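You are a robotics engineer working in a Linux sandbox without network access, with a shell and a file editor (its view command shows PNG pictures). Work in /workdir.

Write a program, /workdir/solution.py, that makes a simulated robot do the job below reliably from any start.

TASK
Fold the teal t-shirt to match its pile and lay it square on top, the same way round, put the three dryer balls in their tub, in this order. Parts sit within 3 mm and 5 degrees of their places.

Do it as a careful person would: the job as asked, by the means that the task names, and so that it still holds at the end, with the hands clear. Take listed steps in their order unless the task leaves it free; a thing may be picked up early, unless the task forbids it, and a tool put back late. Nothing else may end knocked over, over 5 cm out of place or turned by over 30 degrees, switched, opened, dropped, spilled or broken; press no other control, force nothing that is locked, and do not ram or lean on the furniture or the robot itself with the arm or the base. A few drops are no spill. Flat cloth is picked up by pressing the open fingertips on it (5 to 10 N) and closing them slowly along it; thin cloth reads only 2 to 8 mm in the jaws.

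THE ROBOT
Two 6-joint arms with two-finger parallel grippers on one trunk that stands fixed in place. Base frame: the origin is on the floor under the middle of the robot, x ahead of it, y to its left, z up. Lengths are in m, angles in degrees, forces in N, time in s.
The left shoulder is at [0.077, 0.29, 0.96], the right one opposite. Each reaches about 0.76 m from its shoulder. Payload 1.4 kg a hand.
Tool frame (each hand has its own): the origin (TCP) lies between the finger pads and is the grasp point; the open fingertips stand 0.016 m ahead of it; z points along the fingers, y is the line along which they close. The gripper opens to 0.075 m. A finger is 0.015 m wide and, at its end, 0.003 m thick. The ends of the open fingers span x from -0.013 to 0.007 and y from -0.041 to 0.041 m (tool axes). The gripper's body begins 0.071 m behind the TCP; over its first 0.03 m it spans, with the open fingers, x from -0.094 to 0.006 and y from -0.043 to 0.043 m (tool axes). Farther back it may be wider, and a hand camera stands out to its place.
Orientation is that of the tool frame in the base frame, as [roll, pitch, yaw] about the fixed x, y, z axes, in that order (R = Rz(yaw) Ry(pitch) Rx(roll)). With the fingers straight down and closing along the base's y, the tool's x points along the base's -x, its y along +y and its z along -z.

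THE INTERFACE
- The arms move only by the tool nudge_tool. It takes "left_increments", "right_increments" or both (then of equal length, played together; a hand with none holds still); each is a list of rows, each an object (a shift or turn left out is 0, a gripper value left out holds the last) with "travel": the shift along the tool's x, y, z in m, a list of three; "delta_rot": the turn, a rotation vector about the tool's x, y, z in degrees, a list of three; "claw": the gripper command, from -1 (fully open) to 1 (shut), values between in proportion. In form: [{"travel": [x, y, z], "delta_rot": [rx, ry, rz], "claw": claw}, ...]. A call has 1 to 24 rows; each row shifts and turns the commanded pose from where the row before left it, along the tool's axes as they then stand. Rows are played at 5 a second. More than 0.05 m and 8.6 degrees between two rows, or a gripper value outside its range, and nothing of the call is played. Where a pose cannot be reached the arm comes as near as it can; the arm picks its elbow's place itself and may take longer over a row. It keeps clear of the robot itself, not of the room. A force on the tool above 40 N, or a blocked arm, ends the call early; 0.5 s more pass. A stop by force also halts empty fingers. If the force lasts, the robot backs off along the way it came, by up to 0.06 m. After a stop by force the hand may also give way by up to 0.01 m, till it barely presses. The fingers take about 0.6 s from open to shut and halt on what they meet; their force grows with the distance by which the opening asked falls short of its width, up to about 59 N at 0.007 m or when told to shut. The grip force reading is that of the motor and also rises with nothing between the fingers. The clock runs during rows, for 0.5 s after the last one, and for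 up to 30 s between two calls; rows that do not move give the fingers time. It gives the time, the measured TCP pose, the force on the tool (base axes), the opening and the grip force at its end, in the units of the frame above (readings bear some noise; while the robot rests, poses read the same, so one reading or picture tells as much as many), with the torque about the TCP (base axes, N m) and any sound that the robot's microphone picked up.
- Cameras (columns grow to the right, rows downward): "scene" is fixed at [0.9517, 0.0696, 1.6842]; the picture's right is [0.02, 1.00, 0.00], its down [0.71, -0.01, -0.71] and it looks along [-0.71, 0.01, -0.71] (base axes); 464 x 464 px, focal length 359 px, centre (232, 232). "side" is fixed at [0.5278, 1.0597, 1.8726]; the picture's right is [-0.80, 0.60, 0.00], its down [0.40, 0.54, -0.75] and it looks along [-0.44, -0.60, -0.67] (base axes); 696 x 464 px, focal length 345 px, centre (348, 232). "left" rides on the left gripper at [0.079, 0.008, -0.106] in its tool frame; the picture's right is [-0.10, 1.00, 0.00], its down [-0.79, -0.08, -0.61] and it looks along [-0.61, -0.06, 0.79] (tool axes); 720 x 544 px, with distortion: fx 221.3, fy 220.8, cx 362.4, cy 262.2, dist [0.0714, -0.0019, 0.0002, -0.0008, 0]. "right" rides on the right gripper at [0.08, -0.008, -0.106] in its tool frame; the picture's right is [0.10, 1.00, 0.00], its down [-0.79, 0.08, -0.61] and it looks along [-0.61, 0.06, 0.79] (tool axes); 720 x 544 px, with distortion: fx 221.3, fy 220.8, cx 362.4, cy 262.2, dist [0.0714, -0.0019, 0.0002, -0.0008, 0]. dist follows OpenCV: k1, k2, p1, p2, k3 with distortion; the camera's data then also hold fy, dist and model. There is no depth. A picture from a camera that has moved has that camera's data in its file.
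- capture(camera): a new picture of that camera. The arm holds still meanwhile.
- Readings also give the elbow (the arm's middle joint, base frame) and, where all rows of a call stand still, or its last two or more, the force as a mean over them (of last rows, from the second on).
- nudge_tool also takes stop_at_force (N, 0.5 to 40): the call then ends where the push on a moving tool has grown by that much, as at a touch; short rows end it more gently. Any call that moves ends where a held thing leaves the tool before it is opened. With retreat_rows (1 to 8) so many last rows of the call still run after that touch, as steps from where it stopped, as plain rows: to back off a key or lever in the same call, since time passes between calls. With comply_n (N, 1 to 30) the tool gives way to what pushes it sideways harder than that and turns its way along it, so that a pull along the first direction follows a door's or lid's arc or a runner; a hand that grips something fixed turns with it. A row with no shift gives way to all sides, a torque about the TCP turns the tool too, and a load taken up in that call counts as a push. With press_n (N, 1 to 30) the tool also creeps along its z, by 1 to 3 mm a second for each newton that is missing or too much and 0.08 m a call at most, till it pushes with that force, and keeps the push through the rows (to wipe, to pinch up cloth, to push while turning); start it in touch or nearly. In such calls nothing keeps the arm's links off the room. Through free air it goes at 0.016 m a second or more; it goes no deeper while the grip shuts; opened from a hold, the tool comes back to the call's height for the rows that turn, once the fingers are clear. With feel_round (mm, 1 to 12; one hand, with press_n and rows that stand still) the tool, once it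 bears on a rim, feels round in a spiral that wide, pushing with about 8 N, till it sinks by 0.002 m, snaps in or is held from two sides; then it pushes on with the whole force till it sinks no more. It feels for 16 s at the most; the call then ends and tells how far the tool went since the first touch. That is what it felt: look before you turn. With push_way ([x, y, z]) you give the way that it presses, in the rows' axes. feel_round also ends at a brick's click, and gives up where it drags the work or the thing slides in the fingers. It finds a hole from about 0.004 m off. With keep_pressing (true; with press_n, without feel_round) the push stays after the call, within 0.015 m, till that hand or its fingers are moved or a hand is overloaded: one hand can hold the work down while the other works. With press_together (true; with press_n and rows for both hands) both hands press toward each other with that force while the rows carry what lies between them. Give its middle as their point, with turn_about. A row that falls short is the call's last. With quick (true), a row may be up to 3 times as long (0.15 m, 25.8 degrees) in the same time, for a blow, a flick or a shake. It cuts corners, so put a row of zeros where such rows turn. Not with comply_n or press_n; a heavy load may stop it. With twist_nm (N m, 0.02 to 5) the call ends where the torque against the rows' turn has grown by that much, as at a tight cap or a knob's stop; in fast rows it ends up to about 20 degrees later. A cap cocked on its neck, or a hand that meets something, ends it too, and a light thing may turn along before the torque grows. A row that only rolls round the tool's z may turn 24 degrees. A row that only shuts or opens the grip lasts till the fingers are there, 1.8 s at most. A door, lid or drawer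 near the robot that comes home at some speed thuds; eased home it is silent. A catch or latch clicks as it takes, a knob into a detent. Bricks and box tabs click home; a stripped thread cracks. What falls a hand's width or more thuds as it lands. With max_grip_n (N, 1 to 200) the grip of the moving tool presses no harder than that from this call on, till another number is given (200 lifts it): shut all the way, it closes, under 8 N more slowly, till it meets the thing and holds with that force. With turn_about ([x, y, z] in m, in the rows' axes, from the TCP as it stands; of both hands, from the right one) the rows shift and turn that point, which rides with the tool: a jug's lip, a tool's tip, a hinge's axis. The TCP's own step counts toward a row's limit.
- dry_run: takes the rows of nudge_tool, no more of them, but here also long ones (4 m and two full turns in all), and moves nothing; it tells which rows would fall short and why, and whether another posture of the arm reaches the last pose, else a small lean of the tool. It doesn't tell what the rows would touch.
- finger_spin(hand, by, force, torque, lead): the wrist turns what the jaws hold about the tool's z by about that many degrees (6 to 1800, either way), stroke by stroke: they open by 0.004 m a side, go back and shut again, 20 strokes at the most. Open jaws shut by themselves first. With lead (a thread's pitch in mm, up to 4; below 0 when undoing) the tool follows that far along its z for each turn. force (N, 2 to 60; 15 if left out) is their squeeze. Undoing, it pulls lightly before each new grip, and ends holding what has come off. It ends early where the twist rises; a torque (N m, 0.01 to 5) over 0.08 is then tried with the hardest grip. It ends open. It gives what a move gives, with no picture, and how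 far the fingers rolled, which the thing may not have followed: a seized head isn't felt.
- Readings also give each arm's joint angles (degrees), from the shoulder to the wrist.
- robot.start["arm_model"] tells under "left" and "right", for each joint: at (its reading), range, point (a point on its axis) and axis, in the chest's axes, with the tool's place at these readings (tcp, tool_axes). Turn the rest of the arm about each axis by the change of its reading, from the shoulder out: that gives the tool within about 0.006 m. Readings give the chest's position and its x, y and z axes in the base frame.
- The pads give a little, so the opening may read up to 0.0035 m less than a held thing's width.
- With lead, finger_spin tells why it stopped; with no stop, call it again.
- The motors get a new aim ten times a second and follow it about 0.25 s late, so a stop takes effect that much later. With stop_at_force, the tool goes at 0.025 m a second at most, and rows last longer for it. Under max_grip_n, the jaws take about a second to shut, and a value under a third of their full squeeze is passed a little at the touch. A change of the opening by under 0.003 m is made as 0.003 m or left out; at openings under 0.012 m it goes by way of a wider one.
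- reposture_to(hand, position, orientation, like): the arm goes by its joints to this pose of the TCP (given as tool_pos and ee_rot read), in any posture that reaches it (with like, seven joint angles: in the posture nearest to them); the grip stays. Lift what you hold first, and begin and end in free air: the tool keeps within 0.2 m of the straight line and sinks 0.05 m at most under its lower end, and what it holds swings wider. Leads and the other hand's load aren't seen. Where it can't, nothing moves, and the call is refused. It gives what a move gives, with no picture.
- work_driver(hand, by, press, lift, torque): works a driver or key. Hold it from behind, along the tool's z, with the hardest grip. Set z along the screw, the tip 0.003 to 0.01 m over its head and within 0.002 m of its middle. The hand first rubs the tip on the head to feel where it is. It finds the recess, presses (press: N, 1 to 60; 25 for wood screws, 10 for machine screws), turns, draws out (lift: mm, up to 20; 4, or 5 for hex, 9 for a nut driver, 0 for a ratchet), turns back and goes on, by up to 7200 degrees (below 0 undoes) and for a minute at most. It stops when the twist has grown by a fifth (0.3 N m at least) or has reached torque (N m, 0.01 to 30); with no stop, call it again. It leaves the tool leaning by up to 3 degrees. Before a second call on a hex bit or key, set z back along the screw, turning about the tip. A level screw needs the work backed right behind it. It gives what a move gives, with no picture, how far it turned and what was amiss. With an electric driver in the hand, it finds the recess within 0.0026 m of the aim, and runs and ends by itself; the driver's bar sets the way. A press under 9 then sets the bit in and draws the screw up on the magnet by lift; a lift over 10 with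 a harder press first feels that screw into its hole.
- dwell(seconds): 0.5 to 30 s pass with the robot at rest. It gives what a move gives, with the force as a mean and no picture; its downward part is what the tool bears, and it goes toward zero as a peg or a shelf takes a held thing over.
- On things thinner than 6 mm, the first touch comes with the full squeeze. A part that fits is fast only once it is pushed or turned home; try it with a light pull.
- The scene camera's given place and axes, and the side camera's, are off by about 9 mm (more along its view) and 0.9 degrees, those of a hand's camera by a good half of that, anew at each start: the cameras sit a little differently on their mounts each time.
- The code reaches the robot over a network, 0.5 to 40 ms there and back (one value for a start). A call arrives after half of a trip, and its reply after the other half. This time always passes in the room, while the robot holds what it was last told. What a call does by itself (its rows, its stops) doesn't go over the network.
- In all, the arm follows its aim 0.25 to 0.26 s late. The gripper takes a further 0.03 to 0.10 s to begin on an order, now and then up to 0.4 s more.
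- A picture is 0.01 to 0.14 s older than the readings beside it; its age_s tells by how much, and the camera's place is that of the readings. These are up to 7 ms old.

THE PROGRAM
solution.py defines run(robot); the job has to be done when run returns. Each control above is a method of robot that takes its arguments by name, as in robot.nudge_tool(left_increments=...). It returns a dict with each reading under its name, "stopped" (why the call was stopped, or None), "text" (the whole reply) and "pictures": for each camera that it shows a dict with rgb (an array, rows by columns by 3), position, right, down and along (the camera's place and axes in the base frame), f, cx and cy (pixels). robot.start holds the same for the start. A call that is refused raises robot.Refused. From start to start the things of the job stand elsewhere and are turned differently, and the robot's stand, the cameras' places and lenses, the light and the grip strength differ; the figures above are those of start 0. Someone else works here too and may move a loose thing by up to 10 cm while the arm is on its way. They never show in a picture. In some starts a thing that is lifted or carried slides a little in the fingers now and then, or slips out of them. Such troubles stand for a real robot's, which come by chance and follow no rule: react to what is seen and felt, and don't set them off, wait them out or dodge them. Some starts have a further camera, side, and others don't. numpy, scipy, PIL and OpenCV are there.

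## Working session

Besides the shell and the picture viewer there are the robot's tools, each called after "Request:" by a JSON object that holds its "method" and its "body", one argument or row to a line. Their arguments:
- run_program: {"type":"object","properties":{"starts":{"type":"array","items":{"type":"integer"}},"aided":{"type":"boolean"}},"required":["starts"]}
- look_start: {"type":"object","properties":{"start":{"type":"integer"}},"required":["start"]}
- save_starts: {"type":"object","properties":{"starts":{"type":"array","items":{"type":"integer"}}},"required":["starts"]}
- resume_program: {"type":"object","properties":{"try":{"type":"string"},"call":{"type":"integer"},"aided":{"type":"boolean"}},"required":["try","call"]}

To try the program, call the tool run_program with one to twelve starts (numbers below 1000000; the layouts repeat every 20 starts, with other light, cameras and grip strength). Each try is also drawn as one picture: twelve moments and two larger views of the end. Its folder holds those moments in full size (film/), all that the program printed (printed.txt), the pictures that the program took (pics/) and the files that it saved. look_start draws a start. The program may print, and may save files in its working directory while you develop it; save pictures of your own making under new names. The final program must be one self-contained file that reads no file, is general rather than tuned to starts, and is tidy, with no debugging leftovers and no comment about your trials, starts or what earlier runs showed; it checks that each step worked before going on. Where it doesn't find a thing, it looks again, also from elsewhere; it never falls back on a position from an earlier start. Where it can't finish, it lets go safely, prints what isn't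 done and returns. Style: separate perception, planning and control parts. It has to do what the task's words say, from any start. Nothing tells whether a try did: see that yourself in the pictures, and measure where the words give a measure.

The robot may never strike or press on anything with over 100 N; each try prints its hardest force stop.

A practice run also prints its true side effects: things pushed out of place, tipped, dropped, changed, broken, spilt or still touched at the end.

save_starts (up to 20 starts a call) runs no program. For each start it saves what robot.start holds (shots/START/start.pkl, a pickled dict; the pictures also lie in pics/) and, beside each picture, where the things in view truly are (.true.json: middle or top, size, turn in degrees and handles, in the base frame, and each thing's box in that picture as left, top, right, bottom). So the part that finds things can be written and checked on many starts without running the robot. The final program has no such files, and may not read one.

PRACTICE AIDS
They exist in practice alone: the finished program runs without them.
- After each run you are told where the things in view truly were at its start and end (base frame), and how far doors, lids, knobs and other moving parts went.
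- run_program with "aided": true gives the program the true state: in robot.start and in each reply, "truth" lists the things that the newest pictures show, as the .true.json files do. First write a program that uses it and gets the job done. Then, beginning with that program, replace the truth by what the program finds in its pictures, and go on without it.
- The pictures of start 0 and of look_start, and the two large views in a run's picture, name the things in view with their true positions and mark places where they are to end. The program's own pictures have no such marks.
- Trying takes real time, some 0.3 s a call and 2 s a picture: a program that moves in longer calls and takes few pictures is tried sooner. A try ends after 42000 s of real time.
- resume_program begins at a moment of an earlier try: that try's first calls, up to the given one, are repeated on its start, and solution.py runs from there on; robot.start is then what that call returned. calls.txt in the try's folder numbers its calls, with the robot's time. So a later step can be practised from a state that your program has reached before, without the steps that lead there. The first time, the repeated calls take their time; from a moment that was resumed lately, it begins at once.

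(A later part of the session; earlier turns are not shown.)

```bash
cd /workdir && cat src/60_job.py
```

```text
# ======================================================================================
# The job: the shirt
# ======================================================================================

MOST_STARTS, MOST_LAYS = 10, 4
FUSSY_TIME = 560.0  # until which small flaws are reason to start over
LAST_TIME = 860.0  # at which the shirt is given up
FOLDED_SHOULDER, FOLDED_HEM = 0.14, 0.13  # from the middle line, within which a side counts as folded in
LEAST_STROKE = 0.1  # a shorter fold springs back
LEFT_DEEPER = 0.002  # by which the left sleeve is folded deeper, since the hem follows it only in part
EDGE_ROOM = 0.033  # that a pinch needs between the cloth and the table's edge
RIGHT_LEAD = 0.008  # by which the right hand, whose arm is stretched, is sent ahead of the left one
DRAG_HEIGHT, DRAG_SLACK = 0.15, 0.084  # to which the shoulders are lifted, and by how much that draws the shirt along
ROLL_HEIGHT, FOLD_LOOP = 0.065, 0.054  # at which they go over, and the length that the fold across takes up
FOLD_INSET = 0.016  # of the fingertips from the pile's near edge
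LEFT_LEAD, LEFT_DRAG = 0.007, 0.004  # what makes up for the stretched left arm's lag, along the pile and across it
LEAST_FLAT = 0.87
MOST_MISMATCH, WIDTH_TOLERANCE, LENGTH_TOLERANCE, MOST_OVERHANG = 0.125, 0.024, 0.04, 0.02
EXTRA_WIDTH, EXTRA_LENGTH = -0.011, 0.018  # of the folded shirt, over the outline of the pile's rounded top


class ShirtJob:
    """Folds the shirt and lays it on the pile. Each step looks first, and gives the step that is to follow."""

    def __init__(self, arms, scout, handler):
        self.arms, self.scout, self.handler = arms, scout, handler
        self.first_grips, self.starts, self.lays = [], 1, 0
        self.lay = self.body = self.sighting = None
        self.done = False

    def run(self):
        """Go through the steps, trying again or starting over after trouble; tells whether the shirt got done."""
        step, failures = self.open_up, 0
        while step is not None and self.starts <= MOST_STARTS and self.arms.time < LAST_TIME:
            print(f"{self.arms.time:4.0f} s  {step.__name__.replace('_', ' ')}")
            try:
                step, failures = step(), 0
            except SETBACKS as trouble:
                print(f"trouble: {trouble}")
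                self.handler.put_down()
                failures += 1
                if failures > 2 or isinstance(trouble, OutOfReach):
                    step, failures = self.start_over("the step does not come off"), 0
        return self.done

    def start_over(self, reason, grips=()):
        print(f"starting over: {reason}")
        self.first_grips, self.starts, self.lays = list(grips), self.starts + 1, 0
        return self.open_up

    def open_up(self):
        """Get hold of two tips of the shirt that lie far apart, and lay it out doubled between them."""
        scout, handler, table = self.scout, self.handler, self.scout.table
        firsts, self.first_grips = self.first_grips, []
        cloth = scout.sight_shirt()
        if cloth is None:
            return self.fetch
        middle = cloth.places.mean(0)
        grips = firsts + sorted(grips_at_tips(cloth, middle, 10), key=lambda grip: grip.edge[0] > middle[0] + 0.03)
        for pick in range(4):
            try:
                held = handler.pinch({"left": grips}, cloth)["left"]
            except OutOfReach:
                return self.fetch
            by_corner = pick > 0 or any(distance(held, first.edge) < 0.04 for first in firsts)
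            handler.trail_out()
            scout.go("right", (table.near + 0.07, table.right + 0.03, table.height + 0.31), 16)
            cloth = scout.shirt_in([scout.eyes.look("right")])
            if cloth is None:
                raise Trouble("the shirt is not in sight")
            grips = grips_at_tips(cloth, self.arms.tip("left")[:2], 3)
            long_enough = distance(grips[0].edge, self.arms.tip("left")[:2]) > NECK[1] - 0.01 * pick
            if by_corner and long_enough and handler.choose_grip("right", grips[:1]):
                break
            handler.let_go()
        else:
            raise Trouble("no two tips of the shirt could be had")
        handler.pinch({"right": grips[:1]}, cloth)
        self.lay = handler.lay_out(BY_TIPS)
        return self.spread_out

    def fetch(self):
        """Bring the shirt back to the free part of the table: from the pile, or from the right hand's side."""
        scout, handler, pile = self.scout, self.handler, self.scout.pile
        cloths = scout.find("right", lambda views: find_cloths(views, pile.height, within=scout.table.cells(WORK_AREA)))
        if cloths is None:
            raise Trouble("the shirt is not in sight")
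        cloth = max(cloths, key=lambda cloth: (pile.outside(cloth.places) > 0.01).sum())
        if pile.outside(cloth.rim).max() > 0.07:
            grips = [replace(grip, bite=0.04) for grip in grips_at_tips(cloth, pile.middle, 8)]
        else:
            grips = [Grip(pile.place(0.015 - pile.length / 2, 0), pile.way, bite=PINCH_OPENING)]
        handler.pinch({"right": grips}, cloth)
        handler.carry([[{"right": self.arms.tip("right") + (0, 0, 0.2)}]], 0.24, handler.headings())
        handler.put_down()
        return self.start_over("the shirt had to be fetched back")

    def spread_out(self):
        """Take the laid shirt where it will hang more open, and lay it again: in the end by its hem, front down."""
        cloth = self.scout.look_at_shirt()
        spread = find_spread(cloth, self.lay)
        if spread.lies_open() and wearers_right(cloth) * left_of(spread.outline().way)[1] < 0:
            return self.start_over("the shirt would come to lie front up", grips_to_start_over(cloth, spread))
        for grips, laying in holds_for(cloth, spread) if self.lays < MOST_LAYS else []:
            with suppress(OutOfReach):
                self.handler.pinch(grips, cloth)
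                self.lay, self.lays = self.handler.lay_out(laying), self.lays + 1
                return self.measure if laying == BY_HEM else self.spread_out
        return self.start_over("the shirt does not come open", grips_to_start_over(cloth, spread))

    def measure(self):
        """See that the shirt lies flat and front down, and where its middle line runs."""
        cloth = self.scout.look_at_shirt()
        flat = find_flat(cloth)
        if flat.overlap < LEAST_FLAT or cloth.shows_print:
            return self.spread_out
        self.body, self.sighting = find_body(cloth, flat), cloth
        return self.fold_sides

    def follow_body(self):
        """Look at the partly folded shirt, and move its body along if it has shifted."""
        cloth = self.scout.look_at_shirt()
        shift = find_drift(self.sighting, cloth)[0]
        self.body, self.sighting = replace(self.body, middle=self.body.middle + shift), cloth
        core = cloth.grid.paint(Box(self.body.place(0.12, 0), self.body.way, 0.14, 0.13, 0.0).corners())
        if cloth.mask[core].mean() < 0.95:
            raise Trouble("the shirt no longer lies flat")
        return cloth

    @property
    def width(self):
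        return self.scout.pile.width + EXTRA_WIDTH

    def is_neat(self, cloth, box, width, length=None):
        """Whether the cloth fills a rectangle of this width, and of this length if one is given."""
        flaws = [(1 - cloth.match(box)) / MOST_MISMATCH, abs(box.width - width) / WIDTH_TOLERANCE,
                 abs(box.length - (length or box.length)) / LENGTH_TOLERANCE]
        return max(flaws) < (1 if self.arms.time < FUSSY_TIME else 2)

    def fold_sides(self):
        """Fold both sides in over the back, the right one parallel to the left one and at the pile's width from it."""
        half = self.width / 2
        for _ in range(7):
            cloth, body = self.follow_body(), self.body
            open_sleeve = {side: side_edge(cloth, body, side, 0.25, 0.48).max(initial=0) > FOLDED_SHOULDER
                           for side in (-1, 1)}
            flanks = {side: flank_edge(cloth, body, side) for side in (-1, 1)}
            shoulder = np.clip(self.width - (shoulder_edge(cloth, body, -1) or half), half - 0.015, half + 0.015)
            hem = min(self.width - hem_edge(cloth, body, -1), half + 0.007)
            if open_sleeve[-1]:
                self.fold_sleeve(cloth, -1, half - LEFT_DEEPER)
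            elif flanks[-1] > FOLDED_HEM:
                self.fold_corner(cloth, -1, flanks[-1], half + LEFT_DEEPER)
            elif open_sleeve[1]:
                self.fold_whole_side(cloth, shoulder, hem)
            elif flanks[1] > hem + 0.035:
                self.fold_corner(cloth, 1, flanks[1], hem)
            else:
                break
        return self.draw_clear

    def fold_sleeve(self, cloth, side, line):
        """Carry a sleeve over the back, so that the fold lies this far from the middle line."""
        handler, body = self.handler, self.body
        held = handler.pinch({"left": [sleeve_grip(cloth, body, side)]}, cloth)["left"]
        start = self.arms.tip("left")[:2]
        end = start - side * fold_stroke(side * body.local(held)[1], line) * left_of(body.way)
        handler.carry([[{"left": place} for place in fold_arc(start, end, self.scout.table.height, 0.024, LOW_ARC)]],
                      (0.16, 0.16, 0.16, 0.12, 0.12), {"left": heading_of(-body.way)})
        handler.let_go()

    def fold_whole_side(self, cloth, shoulder, hem):
        """Fold the right side by its sleeve and hem at once, on lines this far from the middle; else its sleeve."""
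        handler, body = self.handler, self.body
        try:
            held = handler.pinch({"left": hem_grips(cloth, body, 1), "right": [sleeve_grip(cloth, body, 1)]}, cloth)
        except OutOfReach:
            return self.fold_sleeve(cloth, 1, shoulder)
        routes = {}
        for hand, line, arc in (("left", hem, ARC), ("right", shoulder, HALF_ARC + ARC[2:])):
            start = self.arms.tip(hand)[:2]
            end = start - max(fold_stroke(body.local(held[hand])[1], line), LEAST_STROKE) * left_of(body.way)
            routes[hand] = fold_arc(start, end, self.scout.table.height, 0.024, arc)
        headings = handler.headings()
        stations = [dict(zip(routes, places)) for places in zip(*routes.values())]
        handler.carry([stations], 0.14, headings, right_sways=HALF_ARC_SWAYS)
        handler.let_go(["left"])
        self.scout.go("left", *PARKING["left"])
        handler.carry([[{"right": place} for place in routes["right"][len(ARC):]]], 0.16, headings)
        handler.let_go()

    def fold_corner(self, cloth, side, edge, line):
        """Fold a hem corner, which lies this far from the middle line, in on a line nearer to it."""
        handler, body = self.handler, self.body
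        handler.pinch({"left": hem_grips(cloth, body, side)}, cloth)
        start = self.arms.tip("left")[:2]
        end = start - side * max(fold_stroke(edge, line), LEAST_STROKE) * left_of(body.way) - 0.015 * body.way
        handler.carry([[{"left": place} for place in fold_arc(start, end, self.scout.table.height, 0.02)]],
                      0.16, handler.headings())
        handler.let_go()

    def draw_clear(self):
        """Draw the narrow shirt away from the table's edge, until a finger has room in front of the shoulders."""
        for _ in range(2):
            cloth = self.follow_body()
            strip = find_strip(cloth, self.body)
            if not self.is_neat(cloth, strip, self.width + 0.002):
                return self.start_over("the sides did not fold straight")
            nearest = min(grip.edge[0] for grip, in end_grips(cloth, strip, SHOULDER_PINCH).values())
            short = self.scout.table.near + EDGE_ROOM - nearest
            if short < 0.008:
                break
            self.handler.draw(strip.place(0.12 - strip.length / 2, 0), -strip.way, short + 0.015)
        return self.fold_across

    def fold_across(self):
        """Draw the shirt nearer by its shoulders, then roll them onto the hem, so low that the sleeves stay in."""
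        scout, handler, table = self.scout, self.handler, self.scout.table
        cloth = self.follow_body()
        strip = find_strip(cloth, self.body)
        hold = handler.take_end(cloth, strip, SHOULDER_PINCH)
        top = scout.pile.length + EXTRA_LENGTH - strip.length / 2 + hold.along

        def station(ahead, height, turned):
            skew = (1 - 2 * turned) * (hold.skew / 2 + RIGHT_LEAD)
            return pair_places(hold.middle - ahead * strip.way, hold.span, -strip.way, table.height + height, skew)

        def route(back, short):
            end = back - DRAG_SLACK + 2 * top + FOLD_LOOP - short
            return [station(back, DRAG_HEIGHT, 0), station(back + 0.045, ROLL_HEIGHT + 0.02, 0.25),
                    station(back + 0.13, ROLL_HEIGHT, 0.5), station(end - 0.09, ROLL_HEIGHT, 1),
                    station(end - 0.02, 0.052, 1), station(end, 0.03, 1)]

        back = table.near - 0.035 - hold.middle[0]
        easings = ((0, 0), (0.012, 0), (0, 0.015), (0.012, 0.03), (0.025, 0.05))
        handler.carry((route(back + less, short) for less, short in easings), 0.16, handler.headings(), END_LEAN)
        handler.let_go()
        return self.stack

    def stack(self):
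        """Hang the folded shirt from its fold, carry it over the balls, and lay it on the pile, collar first."""
        scout, handler, arms = self.scout, self.handler, self.arms
        pile = scout.look_at_pile()
        cloth = scout.look_at_shirt(0.012)
        packet = box_around(cloth.places, AHEAD, cloth.height)
        if not (cloth.shows_print and self.is_neat(cloth, packet, pile.width - 0.002, pile.length)):
            return self.start_over("the folded shirt does not match the pile")
        hold = handler.take_end(cloth, packet, FOLD_PINCH)
        depth = max(pile.length + EXTRA_LENGTH, packet.length + 0.015) - 0.025
        lifts = ((0.5, scout.table.height + 0.8 * depth), (0.3, pile.height + depth + 0.07))
        handler.carry([[pair_places(hold.middle + ahead * depth * packet.way, hold.span, packet.way, height)
                        for ahead, height in lifts]], 0.2, handler.headings(), END_LEAN)
        headings = {hand: heading + heading_of(pile.way) - heading_of(packet.way)
                    for hand, heading in handler.headings().items()}

        def station(ahead, height):
            middle = pile.place(FOLD_INSET - pile.length / 2 + ahead, -LEFT_DRAG)
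            return pair_places(middle, hold.span, pile.way, pile.height + height, -LEFT_LEAD)

        handler.carry(([station(0.04, depth + 0.08), station(far, depth + 0.03), station(far, depth - 0.02),
                        station(0.35 * far, 0.5 * depth), station(0.02, 0.05)]
                       for far in np.arange(depth + 0.01, depth - 0.08, -0.01)),
                      (0.24, 0.15, 0.12, 0.12, 0.12), headings, END_LEAN)
        strain = (arms.lag("left") - arms.lag("right"))[:2] @ left_of(pile.way) / 2 * at(left_of(pile.way), 0)
        lags = {hand: arms.lag(hand) + SIDE[hand] * strain for hand in HANDS}
        handler.carry(([{hand: place - share * lags[hand] for hand, place in station(0, 0.022).items()}]
                       for share in (1, 0)), 0.1, headings, END_LEAN)
        handler.let_go()
        return self.check_stack

    def check_stack(self):
        """See that the shirt keeps to the pile's edges; if not, it is taken off again while there is time."""
        out = overhangs(self.scout.look_at_stack(), self.scout.pile)
        self.done = max(out.max(), out.sum(0).max() - 0.008) < MOST_OVERHANG
        print(f"the shirt stands out up to {out.max():.3f} m beyond the pile")
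        return None if self.done or self.arms.time > FUSSY_TIME else self.fetch


# ======================================================================================
# The job: the balls
# ======================================================================================

BALL_COUNT, BALL_SQUEEZE = 3, 15.0
RELEASE_HEIGHT = 0.018  # of a ball's middle over the tub's rim, so that the fingers open above the rim


class BallJob:
    """Puts the balls in their tub."""

    def __init__(self, arms, scout):
        self.arms, self.scout = arms, scout

    def run(self):
        """Move ball after ball, looking in between; tells whether all are seen in the tub."""
        for _ in range(10):
            try:
                loose, inside = self.look()
                if not loose:
                    return len(inside) >= BALL_COUNT
                self.move_ball(loose, inside)
            except SETBACKS as trouble:
                print(f"trouble with a ball: {trouble}")
                self.set_down()
        return False

    def look(self):
        """The balls outside the tub, the nearest first, and those in it."""
        scout, table = self.scout, self.scout.table
        scout.make_way("right")
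        scout.go("right", at((scout.tub.middle if scout.tub else table.board) - (0.18, 0.02), table.height + 0.26), 20)
        close = [scout.eyes.look("right")]
        scout.tub = find_tub(close, table) or scout.find("right", lambda views: find_tub(views, table))
        if scout.tub is None:
            raise Trouble("the tub is not in sight")
        inside = [ball for ball in find_balls(close, table.height + BALL_HEIGHT) if scout.tub.outside(ball) < 0]
        loose = []

        def all_found(views):
            loose[:] = [ball for ball in find_balls(views, table.height + BALL_HEIGHT)
                        if scout.tub.outside(ball) > 0.005 and ball[0] > table.near]
            return len(loose) + len(inside) >= BALL_COUNT

        if not scout.find("right", all_found) and not loose:
            scout.find("left", all_found)
        return sorted(loose, key=lambda ball: ball[0]), inside

    def reach(self, hand, place, obstacles, **options):
        """An attitude in which a hand can come down on a place; None if there is none."""
        floor = self.scout.table.height + BALL_HEIGHT - BALL_RADIUS
        for turn in rank_attitudes(hand, place - (0, 0, 0.012), floor, obstacles, **options):
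            if self.arms.can_go({hand: [(place + (0, 0, height), turn) for height in (0.12, 0.0)]}):
                return turn
        return None

    def move_ball(self, loose, inside):
        arms, scout, ball = self.arms, self.scout, loose[0]
        obstacles = ball_spheres(loose[1:] + inside) + rim_spheres(scout.tub)
        hand = "right" if ball[1] < 0.08 else "left"
        scout.make_way(hand)
        nearest = min((sphere[:2] for sphere in obstacles), key=lambda place: distance(place, ball[:2]))
        jaws = heading_of(nearest - ball[:2]) + 90 if distance(nearest, ball[:2]) < 0.07 else None
        turn = self.reach(hand, ball, obstacles, jaws=jaws)
        if turn is None:
            raise Trouble("a ball is out of reach")
        arms.move({hand: [(ball + (0, 0, 0.14), turn), ball + (0, 0, HOVER)]}, (0.5, 0.24), FULL_OPENING)
        seen = find_balls([scout.eyes.look(hand)], ball[2], Grid(ball[:2] - 0.07, ball[:2] + 0.07))
        near = [other for other in seen if distance(other, ball) < 0.025]
        if not near:
            raise Trouble("a ball is no longer where it was seen")
        ball = near[0] - arms.lag(hand)
        arms.move({hand: [ball + (0, 0, 0.045), ball]}, 0.1)
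        arms.grip([hand], 0.0, max_grip_n=BALL_SQUEEZE)
        self.check_hold(hand)
        arms.move({hand: [ball + (0, 0, 0.1)]}, 0.2)
        for spot in free_spots(scout.tub, inside):
            spot = at(spot, scout.tub.height + RELEASE_HEIGHT)
            turn = self.reach(hand, spot, obstacles, like=arms.wish[hand], tilt=40)
            if turn is not None:
                break
        else:
            raise Trouble("the tub is out of reach")
        arms.move({hand: [(spot + (0, 0, 0.05), turn)]}, 0.2, rest=1)
        self.check_hold(hand)
        arms.move({hand: [spot - arms.lag(hand)]}, 0.08)
        arms.grip([hand], 2 * BALL_RADIUS + 0.012)
        arms.rise([hand], 0.1)

    def holds(self, hand):
        return 1.4 * BALL_RADIUS < self.arms.opening(hand) < 2.3 * BALL_RADIUS

    def check_hold(self, hand):
        if not self.holds(hand):
            raise Trouble("the ball is not between the fingers")

    def set_down(self):
        """Put a ball that is still in a hand down on the bare table."""
        arms, table = self.arms, self.scout.table
        for hand in filter(self.holds, HANDS):
            spot = np.array([table.near + 0.12, table.board[1] + 0.08, table.height + BALL_RADIUS + 0.003])
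            with suppress(Trouble):
                arms.rise([hand], 0.08)
                arms.move({hand: [(spot + (0, 0, 0.12), attitude(bearing(hand, spot), 6)), spot]}, (0.2, 0.1))
                arms.grip([hand], FULL_OPENING)


def run(robot):
    arms = Arms(robot)
    scout = Scout(robot, arms)
    handler = Handler(arms, scout)
    undone = {"shirt": "the shirt does not lie neatly on its pile", "balls": "not all the balls are seen in their tub"}
    try:
        scout.survey()
        for name, job in (("shirt", ShirtJob(arms, scout, handler)), ("balls", BallJob(arms, scout))):
            if job.run():
                del undone[name]
    except SETBACKS as trouble:
        print(trouble)
    handler.let_go()
    with suppress(Trouble):
        scout.make_way("right")
        scout.make_way("left")
    if undone:
        print("Not done: " + "; ".join(undone.values()))
    else:
        print("Done: the shirt lies on its pile and the balls are in their tub.")
```

```bash
cd /workdir && cat src/32_plans.py
```

```text
# ======================================================================================
# Planning: where to take hold of the shirt, and where to carry it
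# ======================================================================================

PINCH_OPENING, PINCH_LEAN = 0.044, 39.0
CORNER_ROOM, LEAST_SPAN = 0.015, 0.152  # of the grips at an end of the narrow shirt: from its sides, from each other
END_LEAN = 24.0  # of the hands at these grips, away from each other
LEAST_HOLD = 0.0008  # the opening of shut fingers that have cloth between them
SHOULDER_PINCH = dict(bite=0.028, opening=0.044)
FOLD_PINCH = dict(bite=0.035, opening=0.058, thickness=0.0038)
EASY_REACH = 0.595  # from a shoulder, within which the fingers stand steep enough to pinch well
ARC = ((0.2, 0.47), (0.5, 0.85), (0.8, 0.51), (1.0, 0.0))  # shares of a fold's stroke, and heights in half strokes
LOW_ARC = ((0.16, 0.37), (0.4, 0.68), (0.63, 0.4), (0.95, 0.28), (1.0, 0.0))
HALF_ARC = ((0.13, 0.36), (0.32, 0.68), (0.47, 0.82), (0.56, 0.8))
HALF_ARC_SWAYS = (6.0, 14.0, 22.0, 27.0)  # that keep the right hand clear of the left arm along it
SIDE = {"left": -1, "right": 1}  # the sign of a hand's side, across a shirt whose collar is toward the robot


@dataclass
class Grip:
    """A pinch at the cloth's outline: one finger goes on the cloth, a bite inward from the edge."""
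    edge: np.ndarray
    inward: np.ndarray
    bite: float = 0.026
    like: Rotation = None
    sideward: np.ndarray = None  # toward the side of the cloth, for a grip beside a corner
    opening: float = PINCH_OPENING
    thickness: float = LEAST_HOLD  # that the jaws read at least when they hold all the layers

    def middle(self, table, turn=None):
        """The place midway between the open fingers, both of which must come down on the table."""
        jaws = self.inward if turn is None else unit(turn.apply([0, 1, 0])[:2])
        middle = self.edge + self.bite * self.inward - jaws * np.sign(jaws @ self.inward) * self.opening / 2
        margin = np.abs(jaws) * self.opening / 2 + 0.017
        return np.array([max(middle[0], table.near + margin[0]), min(middle[1], table.left - margin[1])])


def grip_near(cloth, place, **options):
    """A grip at the point of the outline nearest to a place."""
    rim, places = cloth.rim, cloth.places
    edge = rim[np.linalg.norm(rim - place, axis=1).argmin()]
    return Grip(edge, unit(places[np.linalg.norm(places - edge, axis=1) < 0.04].mean(0) - edge), **options)


def grip_at_tip(cloth, place, outward, radius=0.06, **options):
    """A grip at the point that sticks out farthest along outward, near a place."""
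    rim = cloth.rim
    apart = np.linalg.norm(rim - place, axis=1)
    rim = rim[apart < max(radius, apart.min() + 0.02)]
    height = rim @ unit(outward)
    return grip_near(cloth, rim[height > height.max() - 0.004].mean(0), **options)


def grip_along(cloth, place, outward, **options):
    """A grip where the line from a place along outward last leaves the cloth."""
    offsets = cloth.rim - place
    edge = cloth.rim[(offsets @ outward - 10 * (np.abs(offsets @ left_of(outward)) - 0.002).clip(0)).argmax()]
    return Grip(edge, -outward, **options)


def grips_at_tips(cloth, place, count):
    """Grips at points that stick out far from a place, well apart, the farthest first."""
    rim, grips = cloth.rim, []
    while len(rim) and len(grips) < count:
        tip = rim[np.linalg.norm(rim - place, axis=1).argmax()]
        grips.append(grip_at_tip(cloth, tip, tip - place, 0.02))
        rim = rim[np.linalg.norm(rim - tip, axis=1) > 0.05]
    return grips


def grip_at_corner(cloth, spread, corner):
    return grip_at_tip(cloth, spread.place(corner), spread.way_at(corner, (np.sign(corner[0]), -1)))


def hem_grips(cloth, body, side):
    """Grips at one side of the shirt, a little above its hem corner; the lowest in easy reach first."""
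    outward = side * left_of(body.way)
    corner = grip_at_tip(cloth, body.place(-body.length / 2, side * HEM[0]), outward - body.way, 0.12).edge
    grips = [grip_along(cloth, body.place(body.local(corner)[0] + up, 0), outward, bite=0.024)
             for up in np.arange(0.036, 0.12, 0.008)]
    return sorted(grips, key=lambda grip: max(distance(grip.edge, SHOULDER["left"][:2]), EASY_REACH))


@dataclass
class Laying:
    """How the shirt is hung and laid from one kind of hold."""
    depth: float  # to which it hangs
    widest: float  # that the hands are drawn apart
    side: float  # where they go, left of the board
    end: float  # where they end, beyond the table's near edge
    slide: float  # how far they move on while its low end comes down; if but little, it dips below the table's edge
    held: float = None  # how far above the hem both hands hold it


BY_TIPS = Laying(0.36, 0.56, 0.34, 0.355, 0.09)
BY_SLEEVES = Laying(0.41, 0.39, 0.31, 0.455, 0.09, 0.4)
BY_HEM = Laying(0.47, 0.335, 0.27, 0.4, 0.012, 0.0)


def holds_for(cloth, spread):
    """Grips by hand from which a laid shirt will hang more open, each with its laying, the best first."""
    def at_shoulder(across):
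        point = shoulder_line(across)
        return point, grip_near(cloth, spread.place(point), bite=0.022), 0.01

    def at_sleeve_tip(side):
        point = np.array(SLEEVE_TIP) * (side, 1)
        return point, grip_at_tip(cloth, spread.place(point), spread.way_at(point, (side, 0.2)), 0.04), 0.0

    corners = [(point, grip_at_corner(cloth, spread, point), 0.04) for point in HEM_CORNERS]
    pairs = [(corners, BY_HEM)]
    pairs += [((at_shoulder(-across), at_shoulder(across)),
               replace(BY_SLEEVES, depth=shoulder_line(across)[1] + 0.01, widest=2 * across + 0.01))
              for across in (0.19, 0.16, 0.22, 0.13)]
    pairs += [((corner, at_sleeve_tip(-np.sign(corner[0][0]))), BY_TIPS) for corner in corners]
    for pair, laying in pairs if spread.overlap > 0.68 else []:
        grips = sorted((grip for _, grip, _ in pair), key=lambda grip: -grip.edge[1])
        astray = 0.11 if laying == BY_HEM and spread.lies_open() else 0.07
        if grips[0].edge[1] - grips[1].edge[1] > 0.1 and all(
                spread.clearance(point) > least and distance(grip.edge, spread.place(point)) < astray
                for point, grip, least in pair):
            yield {hand: [grip] for hand, grip in zip(HANDS, grips)}, laying


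def wearers_right(cloth):
    """The wearer's right side, across an open body. The left hand must hold it to lay the shirt front down."""
    return 1 if cloth.shows_print else -1


def grips_to_start_over(cloth, spread):
    """Grips for the left hand: at the wearer's right hem corner if the body lies open, else at the right tip."""
    if not spread.lies_open():
        return [grip_at_tip(cloth, spread.lay.middle - (0, spread.lay.span / 2), (0.3, -1.0))]
    body, side = spread.outline(), wearers_right(cloth)
    corner = max(HEM_CORNERS, key=lambda corner: side * body.local(spread.place(corner))[1])
    return [grip_at_corner(cloth, spread, corner)] + hem_grips(cloth, body, side)


def sleeve_grip(cloth, body, side):
    """A grip at the end of a sleeve, the jaws across the shirt."""
    outward = side * left_of(body.way)
    tip = body.place(SLEEVE_TIP[1] - body.length / 2, side * SLEEVE_TIP[0])
    return replace(grip_at_tip(cloth, tip, outward + 0.15 * body.way, 0.12), inward=-outward)


def end_grips(cloth, box, pinch):
    """Grips, by hand, beside the corners at the near end of a narrow shirt, the hands back to back."""
    box = replace(box, way=box.way * np.sign(box.way[0]))
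    along, across = box.local(cloth.places).T
    right, left = np.quantile(across[np.abs(along + box.length / 2 - 0.055) < 0.02], [0.005, 0.995])
    span = max(left - right - 2 * CORNER_ROOM, LEAST_SPAN)
    return {hand: [grip_along(cloth, box.place(0, (left + right - SIDE[hand] * span) / 2), -box.way,
                              sideward=-SIDE[hand] * left_of(box.way),
                              like=attitude(heading_of(box.way) + 85 * SIDE[hand], END_LEAN), **pinch)]
            for hand in HANDS}


def keep_apart(grips, shifts, hands):
    """The shifts of grips beside two corners, changed for these hands so that the grips keep the least span."""
    if grips[hands[0]].sideward is None:
        return shifts
    lack = max(LEAST_SPAN - distance(*(grips[hand].edge + shifts[hand] for hand in HANDS)), 0)
    return {**shifts, **{hand: shifts[hand] + lack / len(hands) * grips[hand].sideward for hand in hands}}


@dataclass
class EndHold:
    """Both hands' hold on the near end of a narrow shirt."""
    middle: np.ndarray  # midway between the hands
    along: float  # where they hold it, along its rectangle
    span: float
    skew: float  # how much farther along the shirt the left hand holds it than the right


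def levelled(told, seen):
    """The attitude to tell a hand so that its jaws stand level, if it was told one and is seen in another."""
    jaws = seen.apply([0, 1, 0])
    return Rotation.from_rotvec(-np.clip(np.arcsin(jaws[2]), -0.11, 0.11) * unit(np.cross(jaws, [0, 0, 1]))) * told


def give_at(hand, place):
    """About how far an arm gives way upward for each newton that it presses with at this place."""
    reach = distance(place[:2], SHOULDER[hand][:2])
    return np.interp(reach, (0.22, 0.3, 0.38, 0.45, 0.62), (0.0007, 0.0013, 0.0023, 0.003, 0.0045))


def creep_at(hand, place):
    """About how the fingertips slide outward when a stretched arm presses at this place."""
    out = place[:2] - SHOULDER[hand][:2]
    return at(unit(out) * np.interp(np.linalg.norm(out), (0.43, 0.53, 0.57, 0.65), (0.0, 0.009, 0.018, 0.024)), 0.0)


def fold_stroke(reach, line):
    """How far an edge at this reach from the middle line must be carried for its fold to lie on a nearer line."""
    return 2 * (reach - line) - 0.012


def fold_arc(start, end, base, drop, arc=ARC):
    """Places that carry a pinched edge over to the far side of a fold without dragging what lies flat."""
    half = distance(start, end) / 2
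    return [at(start + share * (end - start), base + max(half * height, drop)) for share, height in arc]


def carry_pose(hand, tip, heading, lean, sway, floor, obstacles):
    """A pose with the fingertips at tip and the fingers about down at this heading, as far as reach and room allow.

    The hand leans back from its fingers by lean, and to the robot's right by sway."""
    out = bearing(hand, tip)
    wish = Rotation.from_euler("x", sway, degrees=True) * attitude(out + np.clip(wrap(heading - out), -95, 95), lean)
    place = tip - fingertip_offset(wish.as_matrix())
    for _ in range(2):
        turn = lean_into_reach(hand, place[None], Rotation.concatenate([wish]))[0]
        place = tip - fingertip_offset(turn.as_matrix())
    if room_for(place, turn.as_matrix(), floor, obstacles) > 0.012:
        return place, wish
    for turn in rank_attitudes(hand, tip, floor, obstacles, like=turn, tilt=90, above=0.03):
        return tip - fingertip_offset(turn.as_matrix()), turn
    raise Trouble(f"the {hand} hand has no room at {tip.round(2)}")


def pair_places(middle, span, way, height, skew=0.0):
    """Places of both hands, span apart across a way: the left hand on its left, and farther along it by skew."""
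    return {hand: at(middle - SIDE[hand] * (span * left_of(way) + skew * way) / 2, height) for hand in HANDS}


# ======================================================================================
# Planning: the balls
# ======================================================================================

def ball_spheres(balls):
    return [np.r_[ball, BALL_RADIUS] for ball in balls]


def rim_spheres(tub):
    corners = tub.corners(-0.01)
    return [np.r_[place, tub.height - 0.012, 0.012] for first, second in zip(corners, np.roll(corners, 1, axis=0))
            for place in np.linspace(first, second, 5, endpoint=False)]


def free_spots(tub, inside):
    """Places over the tub at which to let a ball go, those clear of the balls in it and near the robot first."""
    spread = tub.width / 2 - BALL_RADIUS - 0.014
    spots = [tub.place(along, across) for along in (-spread, 0, spread) for across in (-spread, spread, 0)]
    return sorted(spots, key=lambda spot: -min([distance(spot, ball[:2]) for ball in inside] + [2.2 * BALL_RADIUS]))
```

```bash
cd /workdir && cat src/24_shirt.py && cat src/40_control.py
```

```text
# ======================================================================================
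# Perception: how the shirt lies
# ======================================================================================

# Half of a t-shirt's pattern: across from its middle line, and up from its hem.
HEM, ARMPIT, CUFF, SLEEVE_TIP = (0.178, 0.0), (0.171, 0.28), (0.211, 0.27), (0.266, 0.355)
SHOULDER_SEAM, NECK, NAPE = (0.149, 0.427), (0.06, 0.475), (0.02, 0.465)
PRINT = (0.0, 0.26)  # the middle of the picture on its front
HALF_PATTERN = np.array([HEM, ARMPIT, CUFF, SLEEVE_TIP, SHOULDER_SEAM, NECK, NAPE])
PATTERN = np.vstack([HALF_PATTERN, HALF_PATTERN[::-1] * (-1, 1)])
HEM_CORNERS = [np.array(HEM) * (side, 1) for side in (-1, 1)]
PILE_BULGE = 0.008  # of the pile's sides beyond the rectangle of its top
PATTERN_GRID = Grid((-0.4, -0.15), (0.4, 0.6), 0.003)


def signed_depth(grid, mask):
    """How far inside the mask each cell is; below 0 outside."""
    return (ndimage.distance_transform_edt(mask) - ndimage.distance_transform_edt(~mask)) * grid.step


PATTERN_DEPTH = signed_depth(PATTERN_GRID, PATTERN_GRID.paint(PATTERN))


def pattern_depth(points):
    return PATTERN_GRID.value(PATTERN_DEPTH, points)


def shoulder_line(across):
    """The point of the pattern's upper outline that lies this far from its middle line."""
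    corners = np.array([NAPE, NECK, SHOULDER_SEAM, SLEEVE_TIP])
    return np.array([across, np.interp(abs(across), *corners.T)])


@dataclass
class Lay:
    """How the shirt was put down: midway between the hands, how far apart they were, and where it trails from them."""
    middle: np.ndarray
    span: float
    trail: np.ndarray
    held: float = None  # how far above the hem the hands are thought to have held it, if both held it at one height

    @property
    def axes(self):
        return np.column_stack([left_of(self.trail), self.trail])


@dataclass
class Spread:
    """The pattern laid over the cloth. If doubled, what was beyond the line between the hands has flopped over it."""
    lay: Lay
    origin: np.ndarray
    heading: float
    shrink: float
    doubled: bool
    overlap: float = 0.0
    doubt: float = 0.0  # what speaks against it, apart from the outline

    @property
    def axes(self):
        return np.column_stack([way_of(self.heading), left_of(way_of(self.heading))])

    def place(self, points):
        local = (np.asarray(points) - self.origin) @ self.axes
        local[..., 1] = (np.abs(local[..., 1]) if self.doubled else local[..., 1]) * self.shrink
        return self.lay.middle + local @ self.lay.axes.T

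    def depth(self, local):
        """How far inside the laid pattern places are that are given in the axes of the lay."""
        ahead = pattern_depth(self.origin + local / (1, self.shrink) @ self.axes.T)
        if not self.doubled:
            return ahead
        behind = pattern_depth(self.origin + local / (1, -self.shrink) @ self.axes.T)
        return np.minimum(np.maximum(ahead, behind), local[..., 1] + 0.008)

    def way_at(self, point, way=(0.0, 1.0)):
        """Where a way on the pattern points on the table, at this point of the pattern."""
        return unit(self.place(point) - self.place(point - 0.01 * np.array(way)))

    def outline(self):
        """The rectangle of the body, its length pointing from the hem to the collar, if it lies in one layer."""
        hem, neck = self.place((0.0, 0.0)), self.place((0.0, NECK[1]))
        return Box((hem + neck) / 2, unit(neck - hem), distance(hem, neck), 2 * HEM[0], 0.0)

    def clearance(self, point):
        """How far a point of the pattern lies clear of the other layer. At the fold the two count as one."""
        local = (np.asarray(point) - self.origin) @ self.axes
        held = distance(np.abs(local), (self.lay.span / 2, 0)) < 0.05
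        if not self.doubled or held or abs(local[1]) < 0.03:
            return np.inf
        return -pattern_depth(self.origin + self.axes @ (local * (1, -1)))

    def lies_open(self):
        """Whether the body lies in one layer, along the way that the robot faces."""
        hem = self.place(HEM_CORNERS[0]) - self.place(HEM_CORNERS[1])
        return (self.overlap > 0.78 and self.outline().length > 0.25
                and np.linalg.norm(hem) > 1.8 * HEM[0] and abs(unit(hem)[1]) > 0.92)


def spread_guesses(lay):
    """The ways in which the pattern can be held by two points near its outline that are as far apart as the hands."""
    rim = Cloth(PATTERN_GRID, PATTERN_DEPTH > 0.018).rim[::4]
    for first in rim:
        apart = np.linalg.norm(rim - first, axis=1) - min(lay.span, 0.5)
        for second in rim[(apart > -0.025) & (apart < 0.04) & (rim[:, 0] + first[0] >= -0.01)]:
            for doubled in (True, False):
                yield Spread(lay, (first + second) / 2, heading_of(second - first), 0.95, doubled)


def find_spread(cloth, lay, guesses=None):
    """The way of laying the pattern over the cloth that best fits its outline, its print and the way it was held."""
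    printed = places_of(cloth.grid, cloth.printed).mean(0) if cloth.shows_print else None

    def rate(spread, local, covered):
        inside = np.clip(0.5 + spread.depth(local) / 0.015, 0, 1)
        weights = np.where(np.abs(local[:, 0]) > lay.span / 2 + 0.04, 0.5, 1.0)
        spread.overlap = (weights @ (inside * covered)) / (weights @ (inside + covered - inside * covered))
        spread.doubt = 0.0 if lay.held is None else 0.04 * (abs(spread.origin[1] - lay.held) > 0.15)
        if printed is not None:
            spread.doubt += np.clip(distance(spread.place(PRINT), printed) - 0.04, 0, 0.08)
        return spread

    def probes(step):
        local = Grid((-0.36, -0.14), (0.36, 0.52), step).points(0)[..., :2].reshape(-1, 2)
        places = lay.middle + local @ lay.axes.T
        seen = cloth.grid.value(cloth.seen, places)
        return local[seen], cloth.grid.value(cloth.mask, places[seen]).astype(float)

    def misfit(spread):
        return spread.doubt - spread.overlap

    coarse, fine = probes(0.02), probes(0.008)
    ranked, results = sorted((rate(guess, *coarse) for guess in guesses or spread_guesses(lay)), key=misfit), []
    for best in [guess for guess in ranked if guess.doubled][:7] + [guess for guess in ranked if not guess.doubled][:4]:
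        rate(best, *fine)
        for size in (2, 2, 1, 1, 1, 0.5, 0.5):
            for step in np.vstack([np.eye(4), -np.eye(4)]) * size * (0.005, 0.005, 1.5, 0.015):
                trial = Spread(lay, best.origin + step[:2], best.heading + step[2],
                               float(np.clip(best.shrink + step[3], 0.85, 1.02)), best.doubled)
                best = min(best, rate(trial, *fine), key=misfit)
        results.append(best)
    return min(results, key=misfit)


def find_flat(cloth):
    """The pattern laid over a shirt that lies in one layer, its collar toward the robot."""
    lay = Lay(cloth.places.mean(0) - (0.24, 0), 0.64, np.array([1.0, 0.0]))
    return find_spread(cloth, lay, [Spread(lay, np.array([0.0, up]), heading, 1.0, False)
                                    for up in np.arange(0.42, 0.52, 0.02) for heading in range(165, 196, 5)])


def find_body(cloth, spread):
    """The rectangle that the body would fill if it lay in one layer, its length pointing to the collar."""
    body = Box(spread.place((0.0, NECK[1])), spread.way_at(np.array([0.0, NECK[1]])), NECK[1], 2 * HEM[0], 0.0)
    along, across = body.local(cloth.places).T
    collar = np.quantile(along[np.abs(across) < 0.09], 0.998) + 0.002
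    return replace(body, middle=body.place(collar - body.length / 2, 0))


def length_of(cloth, box):
    """How long the cloth is along the middle of a rectangle."""
    along, across = box.local(cloth.places).T
    return float(np.ptp(np.quantile(along[np.abs(across) < 0.075], [0.004, 0.996])))


def find_strip(cloth, body):
    """The rectangle of a shirt whose sides are folded in, its axis running from the hem to the collar."""
    places = cloth.places
    along = body.local(places)[:, 0]
    low, high = np.quantile(along, [0.003, 0.997])
    way = unit(places[along > high - 0.15].mean(0) - places[along < low + 0.15].mean(0))
    strip = box_along(places, way, cloth.height)
    low, high = np.quantile(strip.local(places)[:, 0], [0.003, 0.997])
    return replace(strip, middle=strip.place((low + high) / 2, 0), length=high - low + 0.004)


def side_edge(cloth, body, side, low, high):
    """How far the outline's points lie from the middle line, on one side and between two heights above the hem."""
    rim = cloth.rim
    rim = rim[cloth.grid.value(cloth.seen, rim + 0.008 * side * left_of(body.way))]
    along, across = body.local(rim).T
    up = along + body.length / 2
    return side * across[(up > low) & (up < high) & (side * across > 0.05)]


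def shoulder_edge(cloth, body, side):
    """How far from the middle line the shirt ends beside the shoulder; None if that is not in sight."""
    edge = side_edge(cloth, body, side, 0.32, 0.42)
    return float(np.median(edge)) if len(edge) > 15 else None


def hem_edge(cloth, body, side):
    """How far from the middle line the shirt ends beside its hem."""
    low = body.length - length_of(cloth, body)
    return float(np.quantile(np.r_[side_edge(cloth, body, side, low + 0.015, low + 0.08), 0.05], 0.7))


def flank_edge(cloth, body, side):
    """How far from the middle line the widest part of the shirt's lower half ends."""
    return float(np.quantile(np.r_[side_edge(cloth, body, side, 0.0, 0.2), 0.05], 0.85))


def overhangs(stack, pile):
    """How far the outline of a stack stands out beyond the pile's edges: near and right, then far and left."""
    local = pile.local(stack.rim)
    return np.array([-local.min(0), local.max(0)]) - np.array([pile.length, pile.width]) / 2 - PILE_BULGE


def find_side(cloth, place, inward, outward):
    """How far along outward the cloth's side lies from a place at its end, by the corner; None if not in sight."""
    rim = cloth.rim
    rim = rim[cloth.grid.value(cloth.seen, rim + 0.008 * outward)] - place
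    side = rim[(np.abs(rim @ inward - 0.03) < 0.012) & (np.abs(rim @ outward) < 0.055)] @ outward
    return float(np.median(side)) if len(side) > 5 else None


def find_shift(before, after, cells, reach, known=0.0):
    """The cloth's shift in these cells between two sightings, beyond what is known; and the share that differs."""
    cells = cells & after.seen
    if cells.sum() < 400:
        return np.zeros(2), 0.0
    stride = 1 + cells.sum() // 1500
    places, covered = places_of(after.grid, cells)[::stride] - known, after.mask[cells][::stride]
    shifts = Grid((-reach, -reach), (reach, reach)).points(0)[..., :2].reshape(-1, 2)
    misfits = np.array([(before.grid.value(before.mask, places - shift) != covered).mean() for shift in shifts])
    best = (misfits + 0.025 * (shifts ** 2).sum(1) / reach ** 2).argmin()
    return shifts[best], float(misfits[best])


def find_drift(before, after):
    """How far the shirt as a whole has shifted between two sightings, judged by the outline that is left unchanged."""
    band = morph(after.grid, after.mask, cv2.MORPH_GRADIENT, 0.008)
    return find_shift(before, after, band, 0.11)


# ======================================================================================
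# Control: the arms and their fingers
# ======================================================================================

FULL_OPENING = 0.075
MOST_ROWS = 24


def claw_for(opening):
    return float(np.clip(1 - 2 * opening / FULL_OPENING, -1, 1))


class Arms:
    """Moves the hands to places in the base frame, keeping track of the poses they were last told."""

    def __init__(self, robot):
        self.robot = robot
        self.reading = robot.start
        self.aim, self.wish = {}, {}
        self.settled, self.adrift = True, set()  # adrift: hands whose told pose is in doubt since a call broke off
        self.aim_where_they_are(HANDS)

    @property
    def time(self):
        return self.reading["t"]

    def place(self, hand):
        return np.array(self.reading[f"{hand}_tool_pos"], float)

    def turn(self, hand):
        return Rotation.from_euler("xyz", self.reading[f"{hand}_ee_rot"], degrees=True)

    def tip(self, hand):
        return self.place(hand) + fingertip_offset(self.turn(hand).as_matrix())

    def heading(self, hand):
        return heading_of(self.turn(hand).apply([0, 1, 0])) - 90

    def opening(self, hand):
        return self.reading[f"{hand}_gripper_width"]

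    def push(self, hand):
        """The upward force on a hand, its joints' friction included."""
        return self.reading[f"{hand}_force"][2]

    def lag(self, hand):
        """How far the hand stands off the place it was told."""
        return self.place(hand) - self.aim[hand][0]

    def aim_where_they_are(self, hands):
        for hand in hands:
            self.aim[hand], self.wish[hand] = (self.place(hand), self.turn(hand)), self.turn(hand)

    def lose_track(self, hands):
        self.aim_where_they_are(hands)
        self.adrift |= set(hands)

    def plan(self, paths, speed):
        """Poses, one a row, for paths of places or of (place, attitude); a place alone keeps the attitude."""
        full = {}
        for hand, path in paths.items():
            full[hand], wish = [], self.wish[hand]
            for point in path:
                place, wish = point if isinstance(point, tuple) else (point, wish)
                full[hand].append((np.array(place, float), wish))
        legs = len(next(iter(full.values())))
        poses, quick = plan_rows({hand: (*self.aim[hand], self.wish[hand]) for hand in paths}, full,
                                 np.broadcast_to(speed, legs))
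        if gap_between_hands({**self.aim, **poses}).min() < min(0.003, gap_between_hands(self.aim) - 0.003):
            raise Trouble("the hands would meet")
        return poses, {hand: path[-1][1] for hand, path in full.items()}, quick

    def can_go(self, paths):
        try:
            poses, rows = self.plan(paths, 0.3)[0], {}
            for hand, (places, turns) in poses.items():
                some = np.unique(np.linspace(0, len(places) - 1, MOST_ROWS).round().astype(int))
                rows[f"{hand}_increments"] = rows_through(self.aim[hand], places[some], turns[some])
            return "fall short" not in self.robot.dry_run(**rows)["text"]
        except (Trouble, self.robot.Refused):
            return False

    def move(self, paths, speed=0.5, opening=None, rest=0):
        poses, wishes, quick = self.plan(paths, speed)
        rows = {hand: rows_through(self.aim[hand], *poses[hand]) for hand in poses}
        count = len(next(iter(rows.values())))
        for hand in rows:
            if opening is not None:
                rows[hand][0]["claw"] = claw_for(opening)
            rows[hand] += [{"travel": [0.0, 0.0, 0.0]}] * rest
        for first in range(0, count + rest, MOST_ROWS):
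            batch = {hand: rows[hand][first:first + MOST_ROWS] for hand in rows}
            if self.send(batch, **({"quick": True} if quick else {})):
                self.lose_track(rows)
                raise Trouble("a hand fell short of its aim")
            last = min(first + MOST_ROWS, count) - 1
            for hand, (places, turns) in poses.items():
                self.aim[hand] = places[last], turns[last]
        self.wish.update(wishes)

    def rise(self, hands, height):
        """Lift hands straight up; if the planner finds no way, as far as they will go."""
        try:
            self.move({hand: [self.aim[hand][0] + (0, 0, min(0.03, height / 2)), self.aim[hand][0] + (0, 0, height)]
                       for hand in hands}, (0.15, 0.45))
        except Trouble:
            for hand in hands:
                back = 0.15 * unit(SHOULDER[hand] - self.place(hand)) * (1, 1, 0)
                with suppress(Trouble):
                    step = self.aim[hand][1].inv().apply((back + (0, 0, 1)) * height / 5)
                    self.send({hand: [{"travel": step.tolist()}] * 5})
                self.lose_track([hand])

    def swing_to(self, hand, place, turn, opening):
        """Take an empty hand to a pose in free air, where a hand that is adrift shows the pose it is truly told."""
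        try:
            self.move({hand: [(place, turn)]}, 0.7, opening)
        except Trouble:
            self.call(self.robot.reposture_to, [hand], hand=hand, position=[float(value) for value in place],
                      orientation=turn.as_euler("xyz", degrees=True).tolist(),
                      like=self.robot.start[f"{hand}_joint angles"])
            self.lose_track([hand])
            self.grip([hand], opening)
        if hand in self.adrift:
            self.settle()
            self.aim_where_they_are([hand])
            self.adrift.remove(hand)
            self.move({hand: [(place, turn)]}, 0.2)

    def grip(self, hands, opening, **options):
        """Open or shut the fingers. If a wrist yields meanwhile, the robot holds it as it is then turned."""
        for hand in self.send({hand: [{"claw": claw_for(opening)}] for hand in hands}, **options):
            self.aim[hand] = self.aim[hand][0], self.turn(hand)

    def settle(self):
        if not self.settled:
            self.reading, self.settled = self.robot.dwell(seconds=0.5), True

    def send(self, rows, **options):
        return self.call(self.robot.nudge_tool, rows, **{f"{hand}_increments": rows[hand] for hand in rows}, **options)

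    def call(self, control, hands, **arguments):
        """Use one of the robot's controls on these hands; gives those that fell short."""
        try:
            self.reading, self.settled = control(**arguments), False
        except self.robot.Refused as refusal:
            raise Trouble(f"a move was refused: {refusal}") from refusal
        if self.reading["stopped"]:
            self.lose_track(hands)
            raise Trouble(self.reading["stopped"])
        return [hand for hand in hands if f"{hand} hand out of reach" in self.reading["text"]]
```

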